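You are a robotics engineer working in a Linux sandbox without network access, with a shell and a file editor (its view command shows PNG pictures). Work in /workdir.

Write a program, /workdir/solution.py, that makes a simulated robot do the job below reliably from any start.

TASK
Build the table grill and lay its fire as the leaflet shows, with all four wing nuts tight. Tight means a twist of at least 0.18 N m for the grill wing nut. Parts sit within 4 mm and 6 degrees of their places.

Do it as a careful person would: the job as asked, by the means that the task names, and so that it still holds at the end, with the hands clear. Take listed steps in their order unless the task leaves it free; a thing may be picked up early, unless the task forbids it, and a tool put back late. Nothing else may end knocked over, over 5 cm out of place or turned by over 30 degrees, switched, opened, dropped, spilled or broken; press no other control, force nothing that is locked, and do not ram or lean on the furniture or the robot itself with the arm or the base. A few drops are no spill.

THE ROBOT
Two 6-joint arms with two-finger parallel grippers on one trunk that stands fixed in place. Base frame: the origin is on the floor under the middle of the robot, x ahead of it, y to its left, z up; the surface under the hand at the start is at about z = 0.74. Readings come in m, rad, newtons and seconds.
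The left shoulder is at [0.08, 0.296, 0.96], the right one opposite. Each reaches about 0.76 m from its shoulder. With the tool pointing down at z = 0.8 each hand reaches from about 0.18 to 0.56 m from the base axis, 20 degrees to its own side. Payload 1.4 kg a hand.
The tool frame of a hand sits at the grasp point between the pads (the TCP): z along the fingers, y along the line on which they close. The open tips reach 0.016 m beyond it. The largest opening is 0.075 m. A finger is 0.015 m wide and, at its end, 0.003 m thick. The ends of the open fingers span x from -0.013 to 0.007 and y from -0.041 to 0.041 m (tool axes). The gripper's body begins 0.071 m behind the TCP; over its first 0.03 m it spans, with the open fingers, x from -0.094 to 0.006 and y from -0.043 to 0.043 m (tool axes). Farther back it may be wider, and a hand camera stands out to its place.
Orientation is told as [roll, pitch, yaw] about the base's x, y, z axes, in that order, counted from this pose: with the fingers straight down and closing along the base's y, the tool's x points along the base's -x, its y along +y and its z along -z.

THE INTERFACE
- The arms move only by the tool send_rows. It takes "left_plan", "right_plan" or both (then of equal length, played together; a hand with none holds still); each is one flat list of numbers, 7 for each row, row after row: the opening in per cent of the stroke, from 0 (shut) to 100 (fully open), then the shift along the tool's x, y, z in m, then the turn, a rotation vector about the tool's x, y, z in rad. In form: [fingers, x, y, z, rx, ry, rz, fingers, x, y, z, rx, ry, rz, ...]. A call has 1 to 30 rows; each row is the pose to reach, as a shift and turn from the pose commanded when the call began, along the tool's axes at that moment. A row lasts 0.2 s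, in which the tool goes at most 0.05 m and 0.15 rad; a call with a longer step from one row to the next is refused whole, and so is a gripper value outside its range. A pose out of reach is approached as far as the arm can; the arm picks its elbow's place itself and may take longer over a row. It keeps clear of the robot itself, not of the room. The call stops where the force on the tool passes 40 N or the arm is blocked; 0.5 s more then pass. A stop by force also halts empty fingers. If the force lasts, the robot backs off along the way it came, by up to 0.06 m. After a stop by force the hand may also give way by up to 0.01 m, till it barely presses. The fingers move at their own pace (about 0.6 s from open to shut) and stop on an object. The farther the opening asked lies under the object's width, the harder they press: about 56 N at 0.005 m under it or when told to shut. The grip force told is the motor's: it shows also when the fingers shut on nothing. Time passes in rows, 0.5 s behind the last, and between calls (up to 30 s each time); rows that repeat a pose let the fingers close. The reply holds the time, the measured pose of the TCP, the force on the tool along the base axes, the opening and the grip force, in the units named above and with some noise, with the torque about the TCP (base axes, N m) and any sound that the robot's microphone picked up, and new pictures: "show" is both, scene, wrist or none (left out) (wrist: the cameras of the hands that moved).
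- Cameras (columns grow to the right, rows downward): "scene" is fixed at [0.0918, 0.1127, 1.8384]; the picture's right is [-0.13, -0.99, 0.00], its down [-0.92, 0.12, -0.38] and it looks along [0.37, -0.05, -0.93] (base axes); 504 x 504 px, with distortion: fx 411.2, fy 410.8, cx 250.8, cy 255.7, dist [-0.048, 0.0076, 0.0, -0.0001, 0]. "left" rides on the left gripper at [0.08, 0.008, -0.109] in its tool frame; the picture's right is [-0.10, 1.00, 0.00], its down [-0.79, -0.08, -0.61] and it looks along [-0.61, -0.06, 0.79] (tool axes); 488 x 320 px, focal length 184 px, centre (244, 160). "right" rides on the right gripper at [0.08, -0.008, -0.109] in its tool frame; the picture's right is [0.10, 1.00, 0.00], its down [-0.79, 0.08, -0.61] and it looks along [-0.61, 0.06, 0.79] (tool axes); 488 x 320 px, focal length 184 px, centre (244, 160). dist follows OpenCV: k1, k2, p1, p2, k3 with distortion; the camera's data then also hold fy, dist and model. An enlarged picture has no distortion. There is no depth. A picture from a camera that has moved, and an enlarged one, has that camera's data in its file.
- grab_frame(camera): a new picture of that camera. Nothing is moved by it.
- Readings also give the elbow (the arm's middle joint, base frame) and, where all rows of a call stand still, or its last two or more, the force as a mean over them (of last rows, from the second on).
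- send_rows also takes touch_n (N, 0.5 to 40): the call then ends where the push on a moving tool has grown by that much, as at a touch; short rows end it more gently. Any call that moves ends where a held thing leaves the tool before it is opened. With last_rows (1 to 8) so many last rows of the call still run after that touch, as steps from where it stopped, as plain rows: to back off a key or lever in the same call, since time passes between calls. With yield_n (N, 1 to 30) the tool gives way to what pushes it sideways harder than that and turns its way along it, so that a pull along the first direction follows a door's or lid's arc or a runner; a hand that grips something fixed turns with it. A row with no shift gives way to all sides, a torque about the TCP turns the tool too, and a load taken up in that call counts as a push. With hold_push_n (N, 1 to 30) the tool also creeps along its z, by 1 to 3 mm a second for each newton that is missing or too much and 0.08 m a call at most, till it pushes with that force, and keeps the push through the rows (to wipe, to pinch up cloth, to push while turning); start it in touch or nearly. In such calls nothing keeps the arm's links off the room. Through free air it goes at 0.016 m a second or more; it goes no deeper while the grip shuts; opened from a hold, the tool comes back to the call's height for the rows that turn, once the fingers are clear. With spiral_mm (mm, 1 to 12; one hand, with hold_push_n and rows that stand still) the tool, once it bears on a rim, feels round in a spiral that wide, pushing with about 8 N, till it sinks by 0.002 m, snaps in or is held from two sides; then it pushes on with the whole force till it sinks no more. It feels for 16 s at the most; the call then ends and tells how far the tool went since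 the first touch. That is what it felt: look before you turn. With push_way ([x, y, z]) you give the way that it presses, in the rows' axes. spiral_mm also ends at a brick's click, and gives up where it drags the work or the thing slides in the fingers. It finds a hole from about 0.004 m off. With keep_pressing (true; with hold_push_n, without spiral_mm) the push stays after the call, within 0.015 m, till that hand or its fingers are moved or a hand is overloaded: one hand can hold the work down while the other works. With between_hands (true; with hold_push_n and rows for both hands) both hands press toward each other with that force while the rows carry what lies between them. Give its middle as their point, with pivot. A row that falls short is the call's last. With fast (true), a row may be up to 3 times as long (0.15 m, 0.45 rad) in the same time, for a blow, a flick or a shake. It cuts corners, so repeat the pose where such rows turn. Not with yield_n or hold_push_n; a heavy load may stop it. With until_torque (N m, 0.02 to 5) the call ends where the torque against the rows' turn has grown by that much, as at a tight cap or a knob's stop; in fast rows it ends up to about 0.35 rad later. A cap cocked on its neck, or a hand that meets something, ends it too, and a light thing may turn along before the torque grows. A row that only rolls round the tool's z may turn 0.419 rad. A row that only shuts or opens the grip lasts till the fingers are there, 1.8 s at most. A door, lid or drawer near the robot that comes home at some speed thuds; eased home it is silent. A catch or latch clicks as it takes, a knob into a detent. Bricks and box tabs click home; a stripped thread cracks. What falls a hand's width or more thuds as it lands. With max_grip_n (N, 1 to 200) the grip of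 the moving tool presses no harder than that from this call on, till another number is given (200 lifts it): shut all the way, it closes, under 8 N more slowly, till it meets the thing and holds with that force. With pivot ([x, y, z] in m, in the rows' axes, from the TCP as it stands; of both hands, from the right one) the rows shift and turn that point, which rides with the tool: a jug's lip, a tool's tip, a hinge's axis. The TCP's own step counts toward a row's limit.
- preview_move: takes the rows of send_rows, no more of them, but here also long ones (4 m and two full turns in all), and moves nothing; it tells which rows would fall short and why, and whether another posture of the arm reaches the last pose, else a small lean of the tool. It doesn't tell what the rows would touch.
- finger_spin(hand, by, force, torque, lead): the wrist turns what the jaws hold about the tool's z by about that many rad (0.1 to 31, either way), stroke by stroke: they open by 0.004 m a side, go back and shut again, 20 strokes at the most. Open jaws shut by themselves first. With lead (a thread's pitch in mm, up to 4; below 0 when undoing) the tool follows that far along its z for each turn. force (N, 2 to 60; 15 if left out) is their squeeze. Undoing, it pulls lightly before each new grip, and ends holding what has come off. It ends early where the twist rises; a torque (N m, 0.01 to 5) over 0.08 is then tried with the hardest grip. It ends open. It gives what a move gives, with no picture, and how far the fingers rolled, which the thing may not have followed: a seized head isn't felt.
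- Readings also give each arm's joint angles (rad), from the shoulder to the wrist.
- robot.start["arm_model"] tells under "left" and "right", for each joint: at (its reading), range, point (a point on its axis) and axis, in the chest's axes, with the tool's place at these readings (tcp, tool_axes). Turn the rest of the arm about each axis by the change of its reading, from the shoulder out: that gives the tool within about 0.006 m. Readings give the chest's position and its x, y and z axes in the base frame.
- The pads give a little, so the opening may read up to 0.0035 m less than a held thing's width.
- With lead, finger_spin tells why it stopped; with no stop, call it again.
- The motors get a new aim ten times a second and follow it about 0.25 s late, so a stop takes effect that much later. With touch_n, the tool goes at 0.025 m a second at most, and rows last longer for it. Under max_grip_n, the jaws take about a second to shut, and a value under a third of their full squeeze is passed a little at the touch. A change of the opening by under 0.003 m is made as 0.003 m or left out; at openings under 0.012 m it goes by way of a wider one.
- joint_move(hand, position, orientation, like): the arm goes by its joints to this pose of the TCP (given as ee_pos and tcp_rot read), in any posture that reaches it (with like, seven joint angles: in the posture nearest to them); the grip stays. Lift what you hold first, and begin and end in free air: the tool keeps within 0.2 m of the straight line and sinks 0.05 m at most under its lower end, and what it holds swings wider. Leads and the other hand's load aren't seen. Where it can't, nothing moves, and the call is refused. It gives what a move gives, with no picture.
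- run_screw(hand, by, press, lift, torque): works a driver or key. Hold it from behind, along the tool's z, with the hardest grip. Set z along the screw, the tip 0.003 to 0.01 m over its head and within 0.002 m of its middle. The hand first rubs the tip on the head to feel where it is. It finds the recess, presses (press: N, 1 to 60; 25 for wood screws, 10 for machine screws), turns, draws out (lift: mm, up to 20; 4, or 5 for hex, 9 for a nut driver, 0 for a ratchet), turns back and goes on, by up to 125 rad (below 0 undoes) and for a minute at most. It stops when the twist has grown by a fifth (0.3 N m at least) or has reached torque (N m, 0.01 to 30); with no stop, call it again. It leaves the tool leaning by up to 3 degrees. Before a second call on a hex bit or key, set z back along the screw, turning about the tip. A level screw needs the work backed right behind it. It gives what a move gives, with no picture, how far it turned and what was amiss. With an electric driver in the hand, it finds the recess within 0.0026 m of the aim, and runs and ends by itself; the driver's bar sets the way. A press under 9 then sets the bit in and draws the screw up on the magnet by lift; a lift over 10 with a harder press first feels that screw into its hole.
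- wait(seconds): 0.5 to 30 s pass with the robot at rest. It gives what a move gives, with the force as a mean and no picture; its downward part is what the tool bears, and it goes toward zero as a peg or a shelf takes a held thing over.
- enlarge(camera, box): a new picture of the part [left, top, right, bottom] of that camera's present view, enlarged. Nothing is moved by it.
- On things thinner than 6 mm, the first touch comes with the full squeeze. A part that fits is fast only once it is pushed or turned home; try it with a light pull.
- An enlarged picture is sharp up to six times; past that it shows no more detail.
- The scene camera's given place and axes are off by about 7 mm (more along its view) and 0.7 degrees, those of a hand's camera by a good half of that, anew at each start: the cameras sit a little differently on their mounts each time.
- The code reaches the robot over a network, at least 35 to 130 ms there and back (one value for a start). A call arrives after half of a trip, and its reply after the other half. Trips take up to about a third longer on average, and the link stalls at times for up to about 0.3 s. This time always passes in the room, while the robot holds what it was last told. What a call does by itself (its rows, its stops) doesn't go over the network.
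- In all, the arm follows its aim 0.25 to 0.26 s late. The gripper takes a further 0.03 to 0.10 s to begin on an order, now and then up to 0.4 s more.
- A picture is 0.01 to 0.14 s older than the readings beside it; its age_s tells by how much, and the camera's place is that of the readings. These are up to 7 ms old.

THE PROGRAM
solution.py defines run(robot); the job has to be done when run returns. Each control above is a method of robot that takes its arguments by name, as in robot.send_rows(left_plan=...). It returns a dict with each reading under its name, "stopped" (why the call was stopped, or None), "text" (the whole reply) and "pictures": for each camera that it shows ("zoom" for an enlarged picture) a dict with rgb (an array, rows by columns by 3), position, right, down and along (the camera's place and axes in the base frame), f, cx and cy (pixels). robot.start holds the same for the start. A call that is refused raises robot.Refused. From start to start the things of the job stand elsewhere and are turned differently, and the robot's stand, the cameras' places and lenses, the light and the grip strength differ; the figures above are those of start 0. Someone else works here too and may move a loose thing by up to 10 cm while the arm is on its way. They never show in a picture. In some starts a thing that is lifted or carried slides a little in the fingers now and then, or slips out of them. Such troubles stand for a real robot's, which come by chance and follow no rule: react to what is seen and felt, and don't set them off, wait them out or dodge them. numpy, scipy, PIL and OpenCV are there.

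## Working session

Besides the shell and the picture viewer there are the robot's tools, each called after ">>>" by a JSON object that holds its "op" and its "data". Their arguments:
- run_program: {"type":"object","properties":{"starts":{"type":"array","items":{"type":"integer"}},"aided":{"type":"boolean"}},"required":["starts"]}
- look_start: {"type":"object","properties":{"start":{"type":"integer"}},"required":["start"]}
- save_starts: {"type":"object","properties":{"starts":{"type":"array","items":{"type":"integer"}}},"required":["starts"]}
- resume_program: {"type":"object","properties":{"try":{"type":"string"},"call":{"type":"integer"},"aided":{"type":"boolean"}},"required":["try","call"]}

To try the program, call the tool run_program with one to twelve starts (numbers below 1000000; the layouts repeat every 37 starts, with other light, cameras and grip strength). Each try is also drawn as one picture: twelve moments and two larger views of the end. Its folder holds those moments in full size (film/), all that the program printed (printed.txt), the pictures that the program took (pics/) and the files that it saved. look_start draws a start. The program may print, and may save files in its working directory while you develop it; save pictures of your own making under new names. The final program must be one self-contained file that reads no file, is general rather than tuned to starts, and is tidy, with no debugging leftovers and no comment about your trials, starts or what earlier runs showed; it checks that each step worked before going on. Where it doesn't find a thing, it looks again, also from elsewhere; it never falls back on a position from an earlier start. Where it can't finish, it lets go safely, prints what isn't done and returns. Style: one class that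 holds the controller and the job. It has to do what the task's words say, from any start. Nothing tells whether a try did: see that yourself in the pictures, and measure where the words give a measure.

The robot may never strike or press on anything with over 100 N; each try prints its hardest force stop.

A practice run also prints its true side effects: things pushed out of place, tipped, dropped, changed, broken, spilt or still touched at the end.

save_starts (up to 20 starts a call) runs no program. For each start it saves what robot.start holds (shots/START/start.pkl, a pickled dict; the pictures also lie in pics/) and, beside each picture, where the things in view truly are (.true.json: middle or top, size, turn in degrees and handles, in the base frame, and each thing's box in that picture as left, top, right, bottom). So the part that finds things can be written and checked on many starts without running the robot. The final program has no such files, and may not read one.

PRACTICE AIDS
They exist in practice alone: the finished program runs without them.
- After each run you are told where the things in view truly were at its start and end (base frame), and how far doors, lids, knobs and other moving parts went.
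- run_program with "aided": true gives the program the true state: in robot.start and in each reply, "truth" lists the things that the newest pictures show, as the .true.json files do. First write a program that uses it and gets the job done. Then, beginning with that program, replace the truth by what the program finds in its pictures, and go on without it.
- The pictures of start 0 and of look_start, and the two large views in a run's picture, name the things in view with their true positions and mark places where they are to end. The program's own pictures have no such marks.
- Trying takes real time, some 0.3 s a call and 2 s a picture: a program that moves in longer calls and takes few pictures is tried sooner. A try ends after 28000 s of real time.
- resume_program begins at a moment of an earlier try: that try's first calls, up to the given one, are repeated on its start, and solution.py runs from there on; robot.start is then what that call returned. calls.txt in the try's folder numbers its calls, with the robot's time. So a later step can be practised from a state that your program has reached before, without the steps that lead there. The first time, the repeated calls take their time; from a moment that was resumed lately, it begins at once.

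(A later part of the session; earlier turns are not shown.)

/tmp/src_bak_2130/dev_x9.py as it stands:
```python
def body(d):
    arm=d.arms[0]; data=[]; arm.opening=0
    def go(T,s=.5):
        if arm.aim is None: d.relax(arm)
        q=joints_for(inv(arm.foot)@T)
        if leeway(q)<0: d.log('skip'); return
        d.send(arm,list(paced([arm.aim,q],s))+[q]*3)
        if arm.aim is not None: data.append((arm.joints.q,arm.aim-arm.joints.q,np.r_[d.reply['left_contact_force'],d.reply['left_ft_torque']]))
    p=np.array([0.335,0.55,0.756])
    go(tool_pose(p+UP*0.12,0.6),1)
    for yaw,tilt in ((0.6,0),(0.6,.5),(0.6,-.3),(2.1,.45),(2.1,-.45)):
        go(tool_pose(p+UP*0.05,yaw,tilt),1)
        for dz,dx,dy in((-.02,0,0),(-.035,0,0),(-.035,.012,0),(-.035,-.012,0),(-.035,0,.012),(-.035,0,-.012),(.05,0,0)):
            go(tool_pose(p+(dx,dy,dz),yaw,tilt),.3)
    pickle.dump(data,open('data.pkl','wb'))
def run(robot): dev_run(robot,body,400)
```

```bash
cd /workdir; cat src/6_find.py src/7_plan.py
```

```text
    # ------------------------------------------------------------ finding the things

    def all(self, name):
        return [thing for thing in self.things if thing.kind == name]

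    def missing(self):
        """How many things of each kind are not known at present, the big ones first."""
        names = "plate, leaflet, bowl, rack, grate, pan, shield stand, leg stand, handle, log, nut, lighter".split(", ")
        names += [KINDS[stand].load[0] for stand in ("leg stand", "shield stand") if self.all(stand)]
        counts = {name: len(getattr(KINDS[name], "seats", [0])) - len(self.all(name)) for name in names}
        return {name: count for name, count in counts.items() if count > 0}

    def forget(self, thing):
        """Give up a thing that is not where it was thought to be; the search begins there."""
        stand = thing.parent in self.all(f"{thing.kind} stand") and thing.parent
        if stand and len(self.group(stand)) > len(self.all(thing.kind)):
            thing = stand
        if thing.parent is None:
            self.phantoms.append(thing)
        self.clues.insert(0, self.where(thing)[:2, 3])
        self.things = [other for other in self.things if other is not thing and other.parent is not thing]
        for arm in self.arms:
            if arm.held is thing:
                arm.held, arm.bias = None, arm.empty_bias

    def distance(self, point):
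        """How far a point is from the nearer arm's foot."""
        return min(norm(point[:2] - arm.foot[:2, 3]) for arm in self.arms)

    def adopt(self, view, name, place, rest):
        """Enter a thing that a view shows at this place, with its load if it is a stand."""
        upright = place @ inv(rest)
        thing = self.add_thing(name, None, flat(*upright[:2, 3], TABLE, yaw_of(upright)) @ rest, np.zeros(6))
        self.doubt(thing, spread_of((12, 12, 0.2), (2, 2, 60)), inv(rest))
        if KINDS[name].load:
            load, _, places = KINDS[name].load
            for spot in places:
                self.add_thing(load, thing, pose(np.array(spot) * MM), spread_of((0.6, 0.6, 0.2), (10, 10, 20)))
        self.measure(view, thing, least=0.2)
        self.sites.append(upright[:2, 3])
        if name == "plate":
            self.plate = thing

    def gather(self, view, names, least, area=WORK_AREA, fallen=False):
        """Enter those missing things of these kinds that a view shows; with fallen, however they lie."""
        for name in [name for name in self.missing() if name in names]:
            eye, screens, found = self.where(view.camera), self.screens(view.camera), []
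            for rest in rests_of(name) if fallen and name in ORDER else [np.eye(4)]:
                for merit, place in recognise(view, eye, name, screens, area, rest, 2 * self.missing().get(name, 0) + 4):
                    errors = sum(norm((old.place - place)[:2, 3]) < 0.025 for old in self.phantoms if old.kind == name)
                    found.append((merit - 0.12 * errors, place, rest))
            for merit, place, rest in sorted(found, key=lambda find: -find[0]):
                body = KINDS[name].body
                if merit > least and name in self.missing():
                    near = self.distance(place[:3, 3]) < 0.7 + body.high[:2].max()
                    free = clearance(body, apply(inv(place), self.cloud())) > -0.005
                    shown = exposure(view, name, inv(eye) @ place, self.screens(view.camera))
                    if near and free and merit * shown > least:
                        self.adopt(view, name, place, rest)

    def survey(self, names, fallen=False):
        """Look for things with the scene camera."""
        self.park(*self.arms)
        lens = self.robot.start["pictures"]["scene"]
        corners = np.vstack([block(*WORK_AREA.T, (TABLE, TABLE + 0.05)), (0.85, 0, 1.0)])
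        self.gather(self.picture_of(self.scene, corners, zoom=2.9 * 411 / lens["f"]), names, 0.55, fallen=fallen)

    def viewpoints(self, arm, target, distance):
        """Tool poses from which the hand's camera sees a point past the fingers, with their costs, the best first."""
        heading = np.arctan2(*(target - arm.foot[:3, 3])[1::-1])
        sighted = arm.mount[:3, 3] + distance * np.array([-0.29, 0, 0.957])
        tools = np.array([tool_pose(target, heading + yaw, tilt) @ pose(-sighted)
                          for yaw in np.arange(-1.75, 1.8, 0.25) for tilt in np.arange(-0.3, 0.8, 0.15)])
        room = leeway(self.posture(arm, tools))
        slant = np.arccos((((tools @ arm.mount)[:, 2, 3] - target[2]) / distance).clip(-1, 1))
        costs = slant ** 2 + 3 * (0.25 - room).clip(0)
        cloud = self.hazards(arm)
        load = arm.held and (arm.held.body, arm.held.place)
        return ((costs[i], tools[i]) for i in np.argsort(costs)[:120]
                if room[i] > 0.05 and hand_clearance(tools[i], STROKE, cloud, load, 0.04) > 0.03)

    def visit(self, target, distance):
        """Bring the free hand's camera that is best placed for it over a point. Gives its arm, if one gets there."""
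        choices = [(*found, arm) for arm in self.arms if not arm.held
                   for found in islice(self.viewpoints(arm, target, distance), 1)]
        if not choices:
            return None
        _, tool, arm = min(choices, key=lambda choice: choice[0])
        arm.opening = STROKE
        self.travel(arm, tool)
        return arm

    def scan(self, spot, names=(), least=0.6, fallen=False):
        """Check the things round a spot of the table with a hand's camera, and look for missing ones there."""
        arm = self.visit(np.r_[spot[:2], TABLE], 0.32)
        if not arm:
            return
        view = self.picture(arm.camera, ((0, 0), (488, 300)), 1.9)
        near = [thing for thing in self.things if thing.parent is None and thing.kind not in ("trunk", "leaflet")
                and norm(thing.place[:2, 3] - spot[:2]) < 0.2]
        for thing in near:
            fit = self.measure(view, thing, least=0.55, wide=True)
            shown = exposure(view, thing.kind, fit.T, self.screens(view.camera, self.group(thing)))
            if fit.score < 0.42 and shown == 1 and thing is not self.plate:
                self.forget(thing)
                names = [*names, thing.kind]
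        self.gather(view, set(names) & {"leaflet"}, least)
        self.gather(view, names, least, np.clip(spot[:2] + np.array([[-0.22], [0.22]]), *WORK_AREA), fallen)

    def search(self, names, fallen=False, sweeps=1):
        """Look for the missing things of these kinds: where they were, from above, then all over the table."""
        def done():
            return not set(names) & set(self.missing())

        clues = self.clues[:2]
        for spot in clues:
            if not done():
                self.scan(spot, names, 0.6, fallen)
        if clues and not done():
            self.survey(names, fallen)
        for least, shift in [(0.6, (0, 0)), (0.47, (0.05, 0.1))][:sweeps]:
            spots = [*clues, *SWEEP] + np.array(shift)
            for spot in spots[np.argsort(norm(spots - clues[0]))] if clues else spots:
                if not done():
                    self.scan(spot, names, least, fallen)
        self.clues = []

    def find_plate(self):
        """Find the foot plate again, with all that stands on it, after it has been shifted."""
        place = self.where(self.plate)
        arm = self.visit(place[:3, 3], 0.32)
        view = self.picture_of(arm.camera if arm else self.scene, self.corners(self.plate), 0.12)
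        screens = self.screens(view.camera, self.group(self.plate))
        area = place[:2, 3] + np.array([[-0.13], [0.13]])
        spots = [spot for _, spot in recognise(view, self.where(view.camera), "plate", screens, area)]
        for spot in [*spots, place]:
            yaw = yaw_of(place) + wrap(yaw_of(spot) - yaw_of(place), PI)
            self.put(self.plate, None, flat(*spot[:2, 3], TABLE, yaw), spread_of((5, 5, 0.2), (2, 2, 40)))
            if self.measure(view, self.plate, least=0.55).score > 0.55:
                return
        raise RuntimeError("the foot plate is not found again")

    def calibrate(self, arm):
        """Learn where the fingers are in the camera's view, then the arm's errors from views of the foot plate."""
        self.travel(arm, tool_pose((0.3, 0.33 * arm.side, 0.89), 0, -0.25))
        for opening in (STROKE, 0.025, 0.05):
            self.set_fingers(arm, opening)
            view = self.picture(arm.camera, ((164, 105), (324, 210)), 3)
            view.faint = 0.14
            self.measure(view, arm.tool, list(zip(FINGER_TIPS, finger_places(arm.width))), 0.3)
        done = []
        for distance in (0.30, 0.25, 0.22):
            tools = [tool for _, tool in islice(self.viewpoints(arm, self.where(self.plate)[:3, 3], distance), 40)]
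            if tools:
                done.append(max(tools, key=lambda tool: min([norm(rotvec(inv(tool) @ t)) for t in done], default=0)))
                self.travel(arm, done[-1])
                if self.look(arm.camera, self.plate, margin=0.05 / len(done)).score < SEEN:
                    self.find_plate()

    def best_of(self, view, thing, places, spread):
        """Measure a thing from that one of these places from which it fits a view best; if none does, it stays."""
        before, fits = (thing.place, self.cov.copy()), []
        self.doubt(thing, spread)
        for thing.place in places:
            fits.append(self.fit(view, thing, [(thing.body, np.eye(4))], self.screens(view.camera, [thing])))
        most = max(len(fit.points) for fit in fits)
        thing.place = places[np.argmax([fit.score * min(len(fit.points), 0.5 * most) for fit in fits])]
        fit = self.measure(view, thing)
        if fit.score < SEEN:
            thing.place, self.cov = before
        return fit
    # ------------------------------------------------------------ planning

    def loose(self, name):
        return [part for part in self.all(name) if part.seat is None]

    def seats(self, name):
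        """The free seats of a kind of part as poses on the foot plate, each in all the turns that will do."""
        base = self.all("bowl")[0].seat @ flat(0, 0, -0.026) if name == "shield" else np.eye(4)
        taken = [part.seat for part in self.all(name) if part.seat is not None]
        spots = [base @ pose(np.array(spot) * MM) for spot in KINDS[name].seats]
        spots = [spot for spot in spots if all(norm((spot - other)[:3, 3]) > 0.01 for other in taken)]
        if name == "bowl" and spots:  # its pockets go to the back unless the arms can hardly work there
            back, front = sorted(turns_of("plate", spots[0]), key=lambda spot: -(self.plate.place @ spot)[0, 1])
            spots = [back if self.shield_cost(back) < self.shield_cost(front) + 4 else front]
        return [turns_of(name, spot) for spot in spots]

    def guides(self, name, seat):
        """The parts that decide where exactly a seat is."""
        if name in ("bowl", "handle", "nut"):
            reach = 0.2 if name == "bowl" else 0.06
            return [leg for leg in self.all("leg") if norm((leg.seat - seat)[:2, 3]) < reach]
        return self.all({"pan": "", "leg": "", "log": "grate", "lighter": "grate"}.get(name, "bowl"))

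    def goal(self, name, seat):
        """A seat's pose in the room."""
        guides, shift = self.guides(name, seat), np.eye(4)
        if name in ("bowl", "handle", "nut"):
            due, found = [np.array([apply(getattr(leg, field), STUD_TIP) for leg in guides]) * (1, 1, 0)
                          for field in ("seat", "place")]
            arms = due - due.mean(0)
            yaw = np.cross(arms, found - found.mean(0))[:, 2].sum() / max((arms ** 2).sum(), 1e-9)
            shift = flat(*found.mean(0), yaw) @ pose(-due.mean(0))
        elif guides:
            shift = guides[0].place @ inv(guides[0].seat)
        return self.where(self.plate) @ shift @ seat

    def strain(self, arm, tools, lift):
        """What it costs to work at these tool poses; infinite if they, or the poses above, are out of reach."""
        room = np.minimum(leeway(self.posture(arm, tools)), leeway(self.posture(arm, raised(tools, lift))))
        sight = PAD - arm.mount[:3, 3]
        tilt, slant = [np.arccos((-tools[..., 2, :3] @ way).clip(-1, 1)) for way in (UP, sight / norm(sight))]
        cost = (tilt / 0.6) ** 2 + 4 * (slant - 0.7).clip(0) ** 2 + 5 * (0.25 - room).clip(0)
        return np.where((room > 0.035) & (tilt < 1.15), cost, np.inf)

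    @staticmethod
    def best_opening(tool, width, cloud, lift):
        """The most room that the open hand has on its way down to a pose, and the opening that gives it."""
        choices = []
        for opening in np.minimum(width + np.array([0.02, 0.013, 0.008]), STROKE):
            room = 0.006
            for height in np.linspace(0, lift, 4):
                if room > 0:
                    room = min(room, hand_clearance(raised(tool, height), opening, cloud, far=0.006))
            choices.append((room, opening))
            if room > 0.0055:
                break
        return max(choices)

    def plan(self, part, goals, lift, start=None, limit=np.inf, checks=150, known=None):
        """The cheapest way to take a part and bring it to one of these poses with one grip, if there is one."""
        takes, holds, widths, costs = grips_of(part.kind)
        start = self.where(part) if start is None else start
        picks, places = start @ takes, np.array(goals)[:, None] @ holds
        totals = np.array([costs + self.distrust(arm, picks) + self.strain(arm, picks, HOVER)
                           + 1.5 * self.strain(arm, places, lift) for arm in self.arms])
        others, best, known = self.cloud(part), None, {} if known is None else known
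        checks += len(known)

        def room(tool, width, at, height):
            key = tuple(np.r_[tool.ravel(), width].round(4))
            if key not in known:
                near = others[norm(others - tool[:3, 3]) < 0.26]
                known[key] = self.best_opening(tool, width, np.vstack([near, apply(at, part.body.cloud)]), height)
            return known[key]

        for index in np.argsort(totals, axis=None):
            side, goal, grip = np.unravel_index(index, totals.shape)
            cost = totals[side, goal, grip]
            if cost >= limit or len(known) > checks:
                break
            first, opening = room(picks[grip], widths[grip], start, HOVER)
            if first > 0.001:
                second, release = room(places[goal, grip], widths[grip], goals[goal], lift)
                cost += 300 * ((0.005 - np.array([first, second])).clip(0)).sum()
                if second > 0.001 and cost < limit:
                    limit, best = cost, Bag(arm=self.arms[side], part=part, goal=goal, take=takes[grip], cost=cost,
                                            hold=holds[grip], width=widths[grip], opening=opening, release=release)
        return best

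    def distrust(self, arm, tools):
        """The cost of these tool poses for being like the ones that have led to trouble."""
        return sum(np.exp(-((tools - tool) ** 2 * (5, 5, 5, 1000)).sum((-1, -2)))
                   for other, tool in self.tried if other is arm)

    def shield_cost(self, seat):
        """What it costs to bring the wind shield to the pockets of a bowl on this seat."""
        goal = self.goal("bowl", seat) @ pose(np.subtract(KINDS["shield"].seats[0], KINDS["bowl"].seats[0]) * MM)
        plans = [self.plan(part, turns_of("shield", goal), 0.04) for part in self.all("shield")]
        return sum(plan.cost if plan else 99 for plan in plans)

    def plan_step(self, name):
        """The plan for the hardest of a kind's free seats, with the part that suits it best."""
        plans = []
        for seats in self.seats(name):
            goals, best = [self.goal(name, seat) for seat in seats], None
            for part in self.loose(name):
                best = self.plan(part, goals, KINDS[name].lead * MM + 0.02, limit=best.cost if best else np.inf) or best
            if best:
                best.seat = seats[best.goal]
                plans.append(best)
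        return max(plans, key=lambda plan: plan.cost, default=None)

    def free_spots(self, part):
        """Upright poses for a part with room round them, the handiest first. The grate may lie across the bowl."""
        if part.kind == "grate":
            yield from (self.where(self.all("bowl")[0]) @ flat(x, 0, 0.045, PI / 2) for x in (0, 0.025, -0.025))
        table = ConvexHull(self.sites).equations
        points = np.mgrid[0.24:0.56:0.02, -0.4:0.5:0.02].reshape(2, -1).T
        points = points[(points @ table[:, :2].T + table[:, 2]).max(1) < -0.3 * part.body.high[0]]
        cloud, used = self.cloud(part), []
        for point in points[np.argsort(norm((points - (0.34, 0)) * (1.5, 1)))]:
            if all(norm(point - other) > 0.05 for other in used):
                near = cloud[norm(cloud[:, :2] - point) < 0.18] * (1, 1, 0) + (0, 0, TABLE + 0.002)
                for yaw in np.arange(0, KINDS[part.kind].period - 0.01, PI / 6):
                    spot = flat(*point, TABLE, yaw)
                    if (abs(apply(inv(spot), near))[:, :2] - part.body.high[:2]).max(1).min(initial=1) > 0.02:
                        used.append(point)
                        yield spot

    def plan_relay(self, name, direct):
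        """The plan to set a part down from where it goes home much better than by the direct plan, if there is one."""
        seats = turns_of(name, direct.seat) if direct else sum(self.seats(name), [])
        goals = [self.goal(name, seat) for seat in seats]
        best, limit = None, direct.cost - 1.5 if direct else np.inf
        for part in self.loose(name) if limit > 0.5 and name != "shield" else ():
            known = {}
            alone = self.plan(part, [self.where(part)], 0, known=known) or self.where(part)[2, 2] < 0.9
            for spot in islice(self.free_spots(part), 72 if alone else 0):
                spots = turns_of(name, spot)
                first = len(known) < 700 and self.plan(part, spots, 0.025, None, limit / 0.3, 30, known)
                rest = first and limit - 0.3 * first.cost
                second = first and self.plan(part, goals, KINDS[name].lead * MM + 0.02, spot, rest, 30, known)
                if second:
                    best, limit, first.spot = first, second.cost + 0.3 * first.cost - 0.3, spots[first.goal]
        return best

    def shifts(self, part):
        """Shifts that bring a part nearer to an arm, away from the trunk or clear of the rest, the best first."""
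        start, choices = self.where(part), []
        others = self.cloud(part, *self.all("trunk")) * (1, 1, 0) + (0, 0, TABLE + 0.003)
        fixed = self.cloud(*(thing for thing in self.things if thing.kind in ORDER and not thing.parent))

        def awkward(place):
            room = max(clearance(part.body, apply(inv(place), others)), 0)
            return max(self.distance(place[:3, 3]) - 0.44, 0) + 3 * max(0.232 - place[0, 3], 0) - room, room

        before, first_room = awkward(start)
        for way in ring(1.0):
            toll = 0
            for length in np.arange(0.01, 0.16, 0.01):
                shift = np.r_[way * length, 0]
                if clearance(part.body, apply(inv(pose(shift) @ start), fixed)) < 0.003:
                    break
                after, room = awkward(pose(shift) @ start)
                toll = toll if room >= min(first_room, 0.002) else 0.2
                if after < before - 0.012:
                    choices.append((after + toll + 0.1 * length, shift))
        return [shift for _, shift in sorted(choices, key=lambda choice: choice[0])]

    def plan_drag(self, part):
        """The arm, the tool's pose on a part (in its frame) and the shift with which to draw it to a handier place."""
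        start, others, own = self.where(part), self.cloud(part), self.cloud()
        points = apply(start, np.reshape(KINDS[part.kind].presses, (-1, 3)) * MM)
        if start[2, 2] < 0.99:
            points = [np.r_[self.corners(part).mean(0)[:2], apply(start, part.body.cloud)[:, 2].max()]]
        choices = []
        for arm, point in product(self.arms, points):
            ways = np.arctan2(*(point - arm.foot[:3, 3])[1::-1]), PI
            for way, lean, roll in product(ways, (0, 0.2, 0.4, 0.6, 0.8, 0.9, 1.0), np.arange(4) * PI / 2):
                tool = pressing(point, way, lean, roll)
                room = leeway(self.posture(arm, np.array([raised(tool, 0.025), tool]))).min()
                if room > 0.04:
                    cost = lean ** 2 + 3 * max(0.25 - room, 0) + 5 * norm((point - start[:3, 3])[:2])
                    choices.append((cost + self.distrust(arm, tool), arm, tool))
        choices = [(arm, tool) for _, arm, tool in sorted(choices, key=lambda choice: choice[0])[:150]
                   if hand_clearance(raised(tool, 0.004), 0, own) > 0.002]
        for shift, (arm, tool) in product(self.shifts(part)[:40], choices[:12]):
            tools = [pose(shift * share) @ tool for share in np.linspace(0, 1, 5)]
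            if leeway(self.posture(arm, np.array(tools))).min() > 0.04:
                if all(hand_clearance(raised(tool, 0.002), 0, others) > 0.002 for tool in tools):
                    return Bag(arm=arm, part=part, take=inv(start) @ tool, shift=shift, opening=0)
        return None
```

```bash
cd /workdir; sed -n 1,260p src/8_work.py
```

```text
    # ------------------------------------------------------------ taking and setting

    def approach(self, plan, heights=(0.022, 0.0)):
        """Bring the fingers to a part by these heights, looking at it on the way."""
        arm, part = plan.arm, plan.part
        planned = self.where(part)
        arm.opening = plan.opening
        self.tried.append((arm, planned @ plan.take))
        self.travel(arm, raised(planned @ plan.take, heights[0] + HOVER / 2))
        for height in (*heights, None):
            stand = part.parent if part.parent is not self.plate else None
            view = self.picture_of(arm.camera, self.corners(part, stand or part), 0.01 + (height or 0))
            if part.parent:
                self.measure(view, part.parent, least=0.45, wide=True)
            if self.measure(view, part, wide=True).score < SEEN:
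                self.forget(part)
                raise RuntimeError(f"the {part.kind} is not where it was")
            if norm(self.corners(part) - apply(planned, part.body.box)).max() > 0.016 and height:
                raise RuntimeError(f"the {part.kind} lies elsewhere than planned")
            if height is not None:
                tool = raised(self.where(part) @ plan.take, height)
                self.move(arm, tool)
            if height:
                self.settle(arm, tool, JAWS, 0.003, 0.3)

    def close_in(self, arm, tool, within):
        """Bring the open fingers, which are round a part, exactly to their pose."""
        self.settle(arm, tool, JAWS, within, tries=3)
        self.settle(arm, tool, JAWS, 0.003, tries=3)
        if self.miss(arm, tool) > 0.004:
            raise RuntimeError(f"the {arm.name} hand does not get into place")

    def grasp(self, plan, squeeze):
        arm, part = plan.arm, plan.part
        self.close_in(arm, self.where(part) @ plan.take, 0.0014)
        actual = inv(self.where(arm.tool)) @ self.where(part)
        self.set_fingers(arm, 0, max_grip_n=squeeze)
        wedge = 0.03 * norm(rotvec(inv(plan.take) @ plan.hold))
        if not max(plan.width - 0.0045, 0.0008) < arm.width < plan.width + wedge + 0.003:
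            self.unsettle(part, arm.camera)
            raise RuntimeError(f"the fingers missed the {part.kind}")
        # The pads centre the part and square it up; along them it stays where it was.
        slide = unstep(pose(-PAD) @ actual @ plan.hold @ pose(PAD)) * (1, 0, 1, 0, 1, 0)
        place = pose(PAD) @ step(slide) @ pose(-PAD) @ inv(plan.hold)
        self.put(part, arm.tool, place, spread_of((1.2, 0.6, 1), (40, 60, 25)), inv(place) @ pose(PAD))
        arm.held, arm.plan, arm.empty_bias = part, plan, arm.bias

    def draw_out(self, arm, across):
        """Draw the held part out of its stand by short steps; where it sticks, it is rocked and pulled harder."""
        start, height, stuck = self.where(arm.tool), 0, 0
        for _ in range(30):
            force = UP * min(1.5 + 0.7 * stuck, 10) + across * (1.5 + 2.5 * np.sin(0.7 * stuck))
            self.move(arm, raised(start, height + 0.009), 0.3, learn=0, force=force)
            before, height = height, (self.where(arm.tool) - start)[2, 3]
            if height > 0.024:
                return
            stuck += height < before + 0.003
        raise RuntimeError(f"the {arm.held.kind} sticks in its stand")

    def take(self, plan):
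        """Grip a part and lift it. One that is taken aslant from a stand is held lightly till it is out."""
        arm, part, squeeze = plan.arm, plan.part, KINDS[plan.part.kind].squeeze
        stood = part.parent not in (None, self.plate)
        across = self.where(part)[:3, 1] * np.sign((plan.take - plan.hold)[1, 2].round(3))
        lightly = stood and across.any()
        self.approach(plan)
        self.grasp(plan, 8 if lightly else squeeze)
        part.seat = None
        if stood:
            self.draw_out(arm, across)
        if lightly:
            self.set_fingers(arm, 0, max_grip_n=squeeze)
        self.withdraw(arm, 0.02 if stood else HOVER, learn=0.8)
        self.see_held(self.picture_of(arm.camera, self.corners(part)), part)

    def see_held(self, view, part):
        """Measure a part in the fingers, in which it may have swung round. Gives the score."""
        score = self.measure(view, part, wide=True).score
        if score < 0.45:
            places = [pose(PAD, (0, swing, 0)) @ pose(-PAD) @ part.place for swing in np.arange(-5, 6) * 0.25]
            score = self.best_of(view, part, places, spread_of(2, 60)).score
        return score

    def drag(self, plan):
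        """Draw a part over the table with the shut fingers pressing on its top."""
        arm, part = plan.arm, plan.part
        self.approach(plan, (0.006,))
        start = self.where(arm.tool)
        tool, way = raised(self.where(part) @ plan.take, -0.003), plan.shift / norm(plan.shift)
        for share in (0, 0.4, 1):
            self.move(arm, tool, 0.15, learn=0, force=-UP * PRESS * share)
        for share in (0.25, 0.45, 0.65):
            if (pose(plan.shift) @ tool - self.where(arm.tool))[:3, 3] @ way > 0.008:
                self.move(arm, pose(plan.shift) @ tool, 0.15, learn=0, force=(way * share - UP) * PRESS)
        self.drive(arm, [arm.joints.q], learn=0)
        part.place = flat(*(self.where(arm.tool) - start)[:2, 3], 0) @ part.place
        self.doubt(part, spread_of((6, 6, 0), (0, 0, 120)), pose(turn=part.place[:3, :3].T))
        self.withdraw(arm, 0.03)
        if self.look(arm.camera, part, 0.03).score < SEEN:
            self.forget(part)
        self.scan(part.place[:3, 3], [part.kind])

    def withdraw(self, arm, height=0.04, learn=0.3):
        tool = self.where(arm.tool)
        self.move(arm, self.lifted(arm, tool, tool[2, 3] + height), 0.35, learn=learn)

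    def steer(self, arm, seat, shift):
        """The tool's pose at which the held part has this shift from its seat."""
        return pose(shift) @ self.goal(arm.held.kind, seat) @ inv(arm.held.place)

    def sight(self, arm, seat):
        """Measure the held part and what it is to meet in one view. Tells whether the grill was seen."""
        part = arm.held
        view = self.picture_of(arm.camera, self.corners(part, self.plate))
        score = self.see_held(view, part)
        seen = self.measure(view, self.plate, least=0.45, wide=True).score > 0.45
        for guide in self.guides(part.kind, seat):
            self.measure(view, guide)
        if part.kind == "shield":  # which its own hand's camera sees only on edge
            view = self.picture_of(self.scene, self.corners(part, *self.all("bowl")), zoom=4.5)
            scores = [self.measure(view, thing, least=0.45).score for thing in (self.plate, *self.all("bowl"), part)]
            score = max(score, scores[-1])
        if score < 0.4:
            raise RuntimeError(f"the {part.kind} is not seen in the fingers")
        return seen

    def offset(self, arm, seat):
        """The held part's step from its seat, in the axes of the room."""
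        goal, actual = self.goal(arm.held.kind, seat), self.where(arm.held)
        return np.r_[(actual - goal)[:3, 3], rotvec(actual @ inv(goal))]

    def hover(self, plan, shift):
        """Line the held part up at this shift from its seat."""
        arm, part = plan.arm, plan.part
        foot = apply(part.place, part.body.box[:4])
        self.move(arm, self.steer(arm, plan.seat, shift), speed=0.3)
        for _ in range(2):
            self.sight(arm, plan.seat)
            if self.settle(arm, self.steer(arm, plan.seat, shift), foot, KINDS[part.kind].play * MM, 0.3, 3):
                break

    def lower(self, plan, shift, speed=0.1):
        """Lower the held part toward this shift from its seat. Gives the step from the seat that is then seen."""
        self.move(plan.arm, self.steer(plan.arm, plan.seat, shift), speed, learn=0)
        swing = plan.part.body.high[:2].max() * np.array([60, 350, 60])  # a long part gives way where it lands
        self.doubt(plan.part, spread_of((0.2, 0, 0.2), swing), inv(plan.part.place) @ pose(PAD))
        self.sight(plan.arm, plan.seat)
        return self.offset(plan.arm, plan.seat)

    def enter(self, plan):
        """Bring the held part into what guides it; each try that lands on the rim teaches the next its aim."""
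        this = KINDS[plan.part.kind]
        lead = touch = this.lead * MM
        aside, foot = np.zeros(2), this.body.box[:4]
        for attempt in range(10):
            self.hover(plan, (*aside, touch + 0.004 + 0.02 * this.body.high[0]))
            offset = self.lower(plan, (*aside, touch - this.push * MM))
            off = apply(inv(self.goal(plan.part.kind, plan.seat)) @ self.where(plan.part), foot) - foot
            lined_up = abs(off[:, :2]).max() < this.play * MM
            if off[:, 2].max() < lead - 0.0022 or lined_up and off[:, 2].min() < lead - 0.003:
                return offset
            touch = np.clip(offset[2], lead, lead + 0.004)
            dither = 0.0002 * min(attempt, 4) * np.array([np.cos(2.4 * attempt), np.sin(2.4 * attempt)])
            aside = np.clip(aside - 0.6 * (offset[:2] - dither), -0.003, 0.003)
        raise RuntimeError(f"the {plan.part.kind} does not go in")

    def set_in(self, plan):
        """Carry the held part to its seat and set it down there."""
        arm, name = plan.arm, plan.part.kind
        self.travel(arm, self.steer(arm, plan.seat, UP * (KINDS[name].lead * MM + 0.02)))
        if not self.sight(arm, plan.seat):
            self.find_plate()
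            raise RuntimeError("the grill is not where it was")
        offset, rest = self.enter(plan), THREAD if name == "nut" else 0
        if offset[2] > rest + 0.02:
            offset = self.lower(plan, UP * (rest + 0.008), 0.2)
        for depth, over in ((0.002, 0.0015), (0.007, 0.0015), (0.014, 0.002), (0.025, 0.003)):
            if offset[2] > rest + over and norm(offset[:2]) < 0.0035:
                offset = self.lower(plan, UP * (rest - depth), 0.12)
        if abs(offset[2] - rest) > 0.003 or norm(offset[:2]) > 0.0035:
            raise RuntimeError(f"the {name} does not go home")

    def let_go(self, arm, parent):
        """End any push and open the fingers; the part is then thought to stay on this parent where it is."""
        part = arm.held
        self.put(part, parent, inv(self.where(parent)) @ self.where(part), spread_of(1.2, (15, 15, 30)))
        arm.held, arm.bias = None, arm.empty_bias
        self.drive(arm, [arm.joints.q], learn=0)
        self.set_fingers(arm, arm.plan.release)

    def set_down(self, arm, spot):
        """Put the held part down at this pose."""
        part = arm.held
        self.travel(arm, raised(spot @ inv(part.place), 0.025))
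        self.look(arm.camera, part)
        self.move(arm, raised(spot @ inv(part.place), -0.005), speed=0.15, learn=0)
        self.let_go(arm, None)
        place = flat(*part.place[:2, 3], spot[2, 3], yaw_of(part.place))
        self.put(part, None, place, spread_of((3, 3, 0.2), (2, 2, 50)))
        self.withdraw(arm)

    def put_aside(self, arm):
        """Set the held part down on the free spot that its grip reaches best."""
        part, cloud = arm.held, self.cloud(arm.held)
        spots = [turn for spot in islice(self.free_spots(part), 100) for turn in turns_of(part.kind, spot)]
        for part.place in (part.place, inv(arm.plan.hold)):
            tools = np.reshape(spots, (-1, 4, 4)) @ inv(part.place)
            costs = self.strain(arm, tools, 0.025)
            for i in np.argsort(costs)[:300]:
                if costs[i] < np.inf and hand_clearance(tools[i], arm.plan.release, cloud) > 0.001:
                    return self.set_down(arm, spots[i])
        raise RuntimeError(f"there is no room to set the {part.kind} down")

    def leave(self, plan):
        """Let go of a part on its seat, and see that it sits there."""
        arm, part = plan.arm, plan.part
        self.let_go(arm, self.plate)
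        part.seat, part.turned, part.tight = plan.seat, 0.0, False
        part.place = flat(*part.place[:2, 3], plan.seat[2, 3] + THREAD * (part.kind == "nut"), yaw_of(part.place))
        self.withdraw(arm)
        if not self.sitting(arm, [part]):
            self.inspect([part])

    def sitting(self, arm, parts):
        """Those of these parts that a hand's camera clearly sees on their seats."""
        view = self.picture_of(arm.camera, self.corners(*parts, self.plate))
        self.measure(view, self.plate, least=0.45, wide=True)
        for part in parts:
            part.score = self.measure(view, part, wide=True).score
        return [part for part in parts if part.score > 0.62 and not self.astray(part)]

    def astray(self, part):
        """Whether a part is farther from its seat than it may be, with a margin for the error of seeing."""
        off = inv(self.goal(part.kind, part.seat)) @ self.where(part)
        centre, turn = part.body.box.mean(0), rotvec(off) * (1, 1, part.kind not in ("nut", "lighter"))
        shift = apply(off, centre) - centre
        if part.kind == "nut":
            shift[2] = max(shift[2] - THREAD, 0)
        return norm(shift) > 0.0032 or norm(turn) > 0.085

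    def inspect(self, parts):
        """Look at seated parts from above; one that is off its seat, or gone, counts as loose again."""
        for distance in (0.22, 0.27):
            arm = parts and self.visit(self.corners(*parts).mean(0), distance)
            if arm:
                good = self.sitting(arm, parts)
                parts = [part for part in parts if part not in good]
        for part in parts:
            if part.score < 0.45:
                self.forget(part)
            elif self.astray(part):
                part.seat = None
            else:
                continue
            raise RuntimeError(f"the {part.kind} does not sit in its place")

    # ------------------------------------------------------------ the wing nuts

    def widest_stroke(self, nut):
        """The arm, the tilt and the first and last yaw with which a hand can turn a nut farthest."""
```

```bash
cd /workdir; sed -n 261,480p src/8_work.py; cat src/dev_base.py src/dev_show.py src/dev_x8.py src/dev_x9.py
```

```text
        centre, cloud, choices = apply(self.where(nut), NUT_GRIP), self.cloud(nut), []
        cloud = cloud[cloud[:, 2] > centre[2] - 0.008]
        for arm in self.arms:
            yaws = np.arctan2(*(centre - arm.foot[:3, 3])[1::-1]) + np.arange(2.4, -2.4, -0.1)
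            for tilt in np.arange(0, 0.7, 0.11):
                tools = np.array([tool_pose(centre, yaw, tilt) @ pose(-PAD) for yaw in yaws])
                reached = (leeway(self.posture(arm, tools)) > 0.04) & (leeway(self.posture(arm, raised(tools, 0.02))) > 0)
                free = [fits and hand_clearance(tool, 0.046, cloud) > 0.004 for fits, tool in zip(reached, tools)]
                for first, last in np.flatnonzero(np.diff([False, *free, False])).reshape(-1, 2):
                    span = yaws[first] - yaws[last - 1]
                    spare = max(span - 3.5, 0) / 2
                    choices.append((min(span, 3.5) - tilt, arm, tilt, yaws[first] - spare, yaws[last - 1] + spare))
        if not choices:
            raise RuntimeError("a wing nut cannot be reached")
        return max(choices, key=lambda choice: choice[0])[1:]

    def twist(self, arm, nut, tilt, first, last, lift=0.0, speed=1.0, **options):
        """Turn the tool about a nut's stud from one yaw to another."""
        centre = apply(self.where(nut), NUT_GRIP) + UP * lift
        tools = [tool_pose(centre, yaw, tilt) @ pose(-PAD) for yaw in np.linspace(first, last, 25)[1:]]
        return self.drive(arm, self.posture(arm, np.array(tools)), speed, learn=0, **options)

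    def hand_yaw(self, arm, near):
        T = self.where(arm.tool)
        return near + wrap(np.arctan2(-T[0, 1], T[1, 1]) - near)

    def find_wings(self, arm, nut):
        """See how a nut stands on its stud."""
        view = self.picture_of(arm.camera, self.corners(nut), 0.045)
        self.measure(view, self.plate, least=0.45)
        self.put(nut, self.plate, flat(*nut.place[:3, 3], yaw_of(nut.place)), spread_of(0.8, (10, 10, 80)))
        if self.measure(view, nut).score < 0.6:
            places = [nut.place @ flat(0, 0, 0, turn) for turn in np.arange(8) * PI / 8]
            if self.best_of(view, nut, places, spread_of(1.5, (0, 0, 120))).score < SEEN:
                self.withdraw(arm, 0.025)
                self.inspect([nut])
                raise RuntimeError("a wing nut was lost from sight")

    def stroke(self, arm, nut, tilt, first, last):
        """Turn the gripped nut on. Tells whether it has come tight."""
        quick = nut.turned + first - last < TURNS - 2
        stopped = self.twist(arm, nut, tilt, first, last, -0.001, 2.8 if quick else 0.8, fast=quick, until_torque=0.22)
        for _ in range(8 if stopped else 0):
            yaw = self.hand_yaw(arm, (first + last) / 2)
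            if yaw < last + 0.05:
                break
            self.twist(arm, nut, tilt, yaw, yaw - 0.12, speed=0.4)
            if self.reply[f"{arm.name}_ft_torque"][2] > TIGHT:
                return True
        return False

    def tighten(self, nut):
        """Turn a nut down its thread, stroke by stroke, till it bears the twist."""
        arm, tilt, top, bottom = self.widest_stroke(nut)
        yaw = None
        for _ in range(70):
            # The pads take the hub or the wings' tips, whichever lets the stroke begin sooner.
            wings = yaw_of(self.where(nut))
            quarters = np.floor((top + 0.2 - wings) / (PI / 2))
            first = min(wings + quarters * PI / 2, top)
            last = max(bottom, first - PI if top - first < 0.5 else top - 0.15 - PI)
            arm.opening = 0.048
            if yaw is None:
                self.travel(arm, raised(tool_pose(apply(self.where(nut), NUT_GRIP), first, tilt) @ pose(-PAD), 0.02))
            else:
                self.twist(arm, nut, tilt, yaw, first, 0.003, 2.8, fast=True)
            self.find_wings(arm, nut)
            grip = tool_pose(apply(self.where(nut), NUT_GRIP), first, tilt) @ pose(-PAD)
            if yaw is None:
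                self.settle(arm, raised(grip, 0.02), JAWS, 0.003, 0.3)
            self.move(arm, grip, speed=0.4)
            self.close_in(arm, grip, 0.0024 if nut.turned else 0.0014)
            self.set_fingers(arm, 0, max_grip_n=200)
            first = self.hand_yaw(arm, first)
            tight = self.stroke(arm, nut, tilt, first, last)
            yaw = self.hand_yaw(arm, (first + last) / 2)
            nut.turned += first - yaw
            nut.place = nut.place @ flat(0, 0, (yaw - first) / (2 * PI) * MM, yaw - first)
            arm.opening = 0.048
            self.drive(arm, [arm.joints.q], learn=0)
            if tight:
                self.withdraw(arm, 0.025)
                self.find_wings(arm, nut)
                if nut.place[2, 3] < nut.seat[2, 3] + 0.002:
                    nut.tight = True
                    return
                yaw = None
        raise RuntimeError("a wing nut does not come tight")

    # ------------------------------------------------------------ the job

    def prepare(self):
        """Find the things and learn the errors of the arms and the cameras."""
        self.survey(list(self.missing()))
        self.search(["plate"], sweeps=2)
        if not self.plate:
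            raise RuntimeError("the foot plate is not found")
        for arm in self.arms:
            self.calibrate(arm)
        for stand in self.all("leg stand") + self.all("shield stand"):
            self.scan(stand.place[:2, 3], list(self.missing()))
        self.search(list(self.missing()))

    def find_pockets(self, bowl):
        """See from near by on which side the bowl has its pockets."""
        arm = self.visit(self.where(bowl)[:3, 3], 0.25) or self.visit(self.where(bowl)[:3, 3], 0.32)
        view = self.picture_of(arm.camera if arm else self.scene, self.corners(bowl), 0.03)
        self.measure(view, bowl, wide=True)
        if self.best_of(view, bowl, [bowl.place, bowl.place @ flat(0, 0, 0, PI)], np.zeros(6)).score < SEEN:
            self.forget(bowl)
            raise RuntimeError("the bowl is not where it was")

    def give_up_on(self, name):
        """Forget the loose parts of a kind, to find them anew."""
        for part in self.loose(name):
            self.forget(part)
        raise RuntimeError(f"no grip brings the {name} to its place")

    def mount(self, plan):
        """Take a part and put it in its place, trying anew from above if it does not go in."""
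        self.take(plan)
        for left in range(6 if plan.part.kind == "shield" else 2)[::-1]:
            try:
                self.set_in(plan)
                break
            except RuntimeError:
                if not (left and plan.arm.held):
                    raise
                self.withdraw(plan.arm, KINDS[plan.part.kind].lead * MM + 0.01)
        self.leave(plan)

    def shift_on(self, name):
        """Bring a loose part to its place or, where no grip does that well, to one from where it goes better."""
        if name == "bowl":
            self.find_pockets(self.loose(name)[0])
        plan = self.plan_step(name)
        relay = self.plan_relay(name, plan)
        hard = [] if relay and relay.cost < 8 or plan and plan.cost < 8 else self.loose(name)
        drag = next(filter(None, (self.plan_drag(part) for part in hard if part.parent is None)), None)
        if drag:
            self.drag(drag)
        elif relay:
            self.take(relay)
            self.set_down(relay.arm, relay.spot)
        elif plan:
            self.mount(plan)
        else:
            self.give_up_on(name)

    def advance(self, name):
        """Do the next piece of work in the step for a kind of part. Tells whether the step is done."""
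        seated = [part for part in self.all(name) if part.seat is not None]
        slack = [part for part in seated if name == "nut" and not part.tight]
        if slack:
            self.tighten(slack[0])
        elif len(seated) == len(KINDS[name].seats):
            self.inspect(self.all("log") + seated if name == "lighter" else [])
            return True
        elif not self.loose(name):
            self.search([other for other in self.missing() if other.startswith(name)], True, 2)
            if not self.loose(name):
                raise RuntimeError(f"the {name} is not found")
        else:
            self.shift_on(name)
            self.tried = []
        return False

    def recover(self):
        """After a trouble: free the hands, lift them clear, and look for what has gone astray."""
        for arm in self.arms:
            if arm.held:
                self.withdraw(arm, 0.02)
                self.put_aside(arm)
            elif not arm.parked:
                self.set_fingers(arm, max(arm.opening, arm.width + 0.01))
                self.withdraw(arm, 0.03)
        self.search(list(self.missing()), True, sweeps=0)

    def build(self):
        """Work through the leaflet. Gives the steps that are not done."""
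        left, troubles, troubled, ready = ORDER, 0, False, False
        for _ in range(150):
            try:
                if troubled:
                    self.recover()
                troubled = False
                if not ready:
                    self.prepare()
                    ready = True
                # A step whose part has left its seat again is taken up anew.
                undone = [name for name in ORDER if name in left or self.loose(name) or name in self.missing()]
                if self.advance(undone[0]):
                    left, troubles = undone[1:], 0
            except (RuntimeError, ValueError, self.robot.Refused) as trouble:
                print(f"Trouble: {trouble}")
                troubles, troubled = troubles + 1, True
            if not left or troubles > 12:
                break
        return left

    def finish(self):
        """Set down what a hand may still hold, and take both hands clear."""
        for arm, action in product(self.arms, (self.put_aside, self.park)):
            try:
                if arm.held or action == self.park:
                    action(arm)
            except (RuntimeError, ValueError, self.robot.Refused) as trouble:
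                print(f"Trouble: {trouble}")


def run(robot):
    builder = GrillBuilder(robot)
    left = builder.build()
    builder.finish()
    print(f"Not done: {', '.join(left)}." if left else "The grill is built and its fire is laid.")
# ---- dev only
import pickle, time, signal, os, sys, traceback, json
np.set_printoptions(precision=1, suppress=True, linewidth=200)
class Tap:
    def __init__(s, robot): s.r=robot; s.start=robot.start; s.Refused=robot.Refused; s.n=0; s.t=0; s.f=open('calls.log','w'); s.last=robot.start; s.true={}
    def __getattr__(s, name):
        def f(**k):
            r=getattr(s.r,name)(**k); s.n+=1; s.t=r.get('time',s.t)
            tr=r.get('truth')
            if tr:
                tr=tr['things'] if isinstance(tr,dict) else tr
                for n in {t['name'] for t in tr}: s.true[n]=[t for t in tr if t['name']==n]
            if name!='enlarge':
                s.last=r
                extra={a:(len(b)//7 if a.endswith('plan') else b) for a,b in k.items() if a not in('position','orientation')}
                keep=[l for l in r['text'].split('\n') if not l.startswith(('left_','right_','chest','time'))]
                h='left' if 'left_plan' in k or k.get('hand')=='left' else 'right'
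                print(s.n,s.t,name,extra,r['stopped'],r[h+'_contact_force'],r[h+'_ft_torque'],r[h+'_grip_width'],r[h+'_grip_force'],keep,file=s.f,flush=True)
            return r
        return f
def overlay(view,fits,path):
    im=(255*(np.clip(view.rgb,0,255)/255.)**.7).astype(np.uint8)[...,::-1].copy()
    for f in fits:
        for p,w in zip(project(view,apply(f.T,f.points)),f.fits):
            cv2.circle(im,tuple((p*16).round().astype(int).tolist()),8,(0,255,0) if w>.3 else (255,0,255),-1,cv2.LINE_AA,4)
    cv2.imwrite(path,im,[cv2.IMWRITE_JPEG_QUALITY,88])
class Dev(GrillBuilder):
    def __init__(s, robot, resume=None):
        tap=Tap(robot); s.t0=time.time(); s.logf=open('log.txt','w'); os.makedirs('o',exist_ok=True); os.makedirs('ck',exist_ok=True)
        if resume:
            st,n,start=pickle.load(open(resume,'rb')); s.__dict__.update(st); tap.n=n; tap.start=start; s.robot=tap
            for t in s.things: t.body=KINDS[t.kind].body
            for a in s.arms: a.__dict__.setdefault('friction',FRICTION)
            [s.__dict__.setdefault(k,[]) for k in('clues','tried','phantoms')]; s.prepared=1
            if not s.__dict__.get('sites'): s.sites=[s.where(t)[:2,3] for t in s.things if t.kind!='trunk']
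            for f in s.frames:
                if hasattr(f,'kind'): f.body=KINDS[f.kind].body
            s.reply=robot.start
        else: super().__init__(tap)
    def log(s,*a): print('%d %.0fs'%(s.robot.n,s.robot.t),*a,file=s.logf,flush=True)
    def checkpoint(s,tag):
        st={k:v for k,v in s.__dict__.items() if k not in('robot','logf','t0','reply') and not callable(v)}
        fs=[f for f in s.frames if hasattr(f,'kind')]
        for t in fs: t.body=None
        pickle.dump((st,s.robot.n,s.robot.start),open(f'ck/{s.robot.n}.pkl','wb'))
        for t in fs: t.body=KINDS[t.kind].body
        s.log('== CHECKPOINT',tag,'real %.0f cpu %.0f'%(time.time()-s.t0,time.process_time()))
    def picture(s,*a,**k):
        v=super().picture(*a,**k); v.n=s.robot.n; v.shown=[]; return v
    def measure(s,view,frame,*a,**k):
        f=super().measure(view,frame,*a,**k); view.shown.append(f); overlay(view,view.shown,'o/%04d.jpg'%view.n)
        s.log('   see',frame.name,'%.2f'%f.score,len(f.points),f.step*1000,'m%.1f'%norm(f.moved)); return f
    def send(s,arm,aims,**k):
        r=super().send(arm,aims,**k)
        if r and 'torque' not in r: s.log('   STOP',r)
        return r
    def anchor(s,arm):
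        had=arm.aim is not None; T=s.where(arm.tool); n=s.robot.n; super().anchor(arm); m=(s.where(arm.tool)-T)[:3,3]*1000
        if n==s.robot.n: s.log('  ANCHOR refused')
        elif had and norm(m)>2: s.log('  anchor moved',m)
    def move(s,arm,tool,*a,**k):
        r=super().move(arm,tool,*a,**k)
        if 'force' in k: s.log('  forced',np.array(k['force']),'z %.1f'%(s.where(arm.tool)[2,3]*1000),'off',(s.where(arm.tool)-tool)[:3,3]*1000,'F',s.reply[arm.name+'_contact_force'],'w %.1f'%(arm.width*1000))
        return r
    def terr(s,part):
        def one(p):
            key={'plate':'foot plate','leg':'grill leg','nut':'wing nut','lighter':'firelighter'}.get(p.kind,p.kind)
            c=[t for n,l in s.robot.true.items() if n.endswith(key) for t in l]
            if not c: return None
            T=s.where(p); e=apply(T,(p.body.low+p.body.high)/2*(0,0,1)); t=min(c,key=lambda t:norm(np.array(t['centre'])-e))
            return np.r_[(e-t['centre'])*1000,np.degrees(wrap(yaw_of(T)-np.radians(t['yaw']),KINDS[p.kind].period))],t['tilt']
        ref=[b for b in s.all('bowl') if b.seat is not None and b is not part]
        a,b=one(part),one(ref[0] if ref else s.plate)
        return '' if a is None or b is None else 'E'+str(a[0]-b[0])+'t%d'%a[1]
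    def take(s,plan):
        show(s,plan); super().take(plan); s.log('  held',unstep(pose(-PAD)@plan.part.place@plan.hold@pose(PAD))*1000,'w%.1f'%(plan.arm.width*1000))
    def lower(s,plan,shift,*a):
        o=super().lower(plan,shift,*a); s.log('  lower',np.array(shift)*1000,'->',o*1000,'F%.0f'%s.reply[plan.arm.name+'_contact_force'][2],s.terr(plan.part)); return o
    def nudge(s,arm,tool,points,upward):
        m=lambda:(apply(s.where(arm.tool),points)-apply(tool,points)).mean(0)*1000
        a=m(); q=arm.joints.q; r=super().nudge(arm,tool,points,upward); s.log('   see nudge',a,'->',m(),(arm.joints.q-q)*1000); return r
    def leave(s,plan):
        super().leave(plan); s.log('RESULT',unstep(inv(plan.seat)@plan.part.place)*1000,s.terr(plan.part))
    def find_wings(s,arm,nut):
        super().find_wings(arm,nut); s.log('   see wings',(nut.place-nut.seat)[:3,3]*1000,'yaw %.0f'%np.degrees(wrap(yaw_of(s.where(nut)),PI)))
    def stroke(s,arm,nut,tilt,first,last):
        w=arm.width; m=(apply(s.where(arm.tool),PAD)-apply(s.where(nut),NUT_GRIP))*1000; r=super().stroke(arm,nut,tilt,first,last)
        s.log('  stroke %s tilt %.1f %.2f>%.2f at %.2f sum %.1f w %.0f T %.2f h %.1f'%(arm.name[0],tilt,first,last,s.hand_yaw(arm,last),nut.turned,w*1000,s.reply[arm.name+'_ft_torque'][2],(nut.place-nut.seat)[2,3]*1000),m,r); return r
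    def set_down(s,arm,spot): s.log('RELAY to',spot[:2,3]*1000,'%.0f'%np.degrees(yaw_of(spot))); return super().set_down(arm,spot)
    def adopt(s,view,name,place,rest):
        if s.plate: s.log('ADOPT',name,place[:3,3]*1000,'up %.1f'%rest[2,2])
        return super().adopt(view,name,place,rest)
    def advance(s,name):
        try: r=super().advance(name)
        except Exception as e:
            s.log('TROUBLE',name,repr(e)[:200],[f.name for f in traceback.extract_tb(e.__traceback__)][2:])
            s.nt=getattr(s,'nt',0)+1
            if s.nt>getattr(s,'most',7): raise TimeoutError('too many troubles')
            raise
        s.checkpoint(('DONE ' if r else 'piece ')+name); return r
    def recover(s):
        try: super().recover()
        except Exception as e:
            s.log('TROUBLE in recover',repr(e)[:200],[f.name for f in traceback.extract_tb(e.__traceback__)][2:]); raise
        s.checkpoint('recovered')
    def prepare(s):
        if getattr(s,'prepared',0): return
        super().prepare(); s.prepared=1; s.checkpoint('prepared %s'%s.missing())
    def set_in(s,plan):
        try: super().set_in(plan)
        except Exception as e: s.log('  set_in failed',repr(e)[:200]); raise
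    def forget(s,t): s.log('FORGET',t.name,s.where(t)[:3,3]*1000); super().forget(t)
    def scan(s,spot,*a,**k): s.log('  scan',np.array(spot[:2])*1000); super().scan(spot,*a,**k)
    def sitting(s,arm,parts):
        r=super().sitting(arm,parts); s.log('  sitting',[(p.kind,round(p.score,2),p in r) for p in parts]); return r
    def drag(s,plan):
        a=s.where(plan.part); T=a@plan.take
        s.log('DRAG',plan.part.name,plan.arm.name,a[:2,3]*1000,'by',plan.shift*1000,'z',T[:3,2]*100,'x',T[:3,0]*100); super().drag(plan)
        s.log('  dragged',[(s.where(p)-a)[:2,3]*1000 for p in s.loose(plan.part.kind)],'%.0f'%np.degrees(wrap(yaw_of(plan.part.place)-yaw_of(a))))
def dev_run(robot, body, limit, resume=None):
    def boom(*a): raise TimeoutError('watchdog')
    signal.signal(signal.SIGALRM,boom); signal.alarm(limit); cv2.setNumThreads(1)
    d=Dev(robot,resume)
    try: body(d)
    except Exception: d.log(traceback.format_exc()); print(traceback.format_exc()[-120:])
    d.checkpoint('end')
def show(d,plan):
    T=d.where(plan.part)@plan.take; U=(d.goal(plan.part.kind,plan.seat) if hasattr(plan,'seat') else plan.spot)@plan.hold
    d.log('PLAN',plan.part.name,plan.arm.name,'cost %.1f'%plan.cost,'seat',plan.seat[:2,3]*1000 if hasattr(plan,'seat') else 'table','pad',apply(plan.hold,PAD)*1000,'tilt %.0f'%np.degrees(np.arcsin(-T[2,0])),'yaws %.0f %.0f'%(np.degrees(yaw_of(T@DOWN)),np.degrees(yaw_of(U@DOWN))),'%.0f %.0f'%(plan.opening*1000,plan.release*1000),'lean %.2f'%rotvec(inv(plan.hold)@plan.take)[0],'from',d.where(plan.part)[:2,3]*1000)
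def off(d,plan,tag): d.log('  ',tag,d.offset(plan.arm,plan.seat)*1000,'F',d.robot.last[plan.arm.name+'_contact_force'])
def body(d):
    d.nt=0; d.log('LEFT',d.build()); d.finish()
def run(robot): dev_run(robot,body,5400)
def body(d):
    d.prepare()
    b=d.all('bowl')[0]; b.parent=d.plate
    for leg,c in zip(d.all('leg'),CORNERS): leg.seat=pose(np.array((*c,6))*MM); leg.keep=(leg.parent,leg.place); leg.parent=d.plate; leg.place=leg.seat.copy()
    b.place=pose((0,0,.026)); seat=d.seats('bowl')[0][0]; b.seat=seat; b.place=seat.copy()
    keep=[(leg,*leg.keep) for leg in d.all('leg')]
    for leg,pa,pl in keep: leg.parent,leg.place=pa,pl
    plan=d.plan_step('shield'); d.checkpoint('before')
    d.take(plan)
    part=plan.part; d.log('bottom',d.corners(part)[:4,2]*1000,'w',plan.arm.width*1000,d.terr(part))
    view = d.picture_of(d.scene, d.corners(part,*d.all('shield stand')), zoom=4.5); d.measure(view,part,least=.45)
def run(robot): dev_run(robot,body,900)
```

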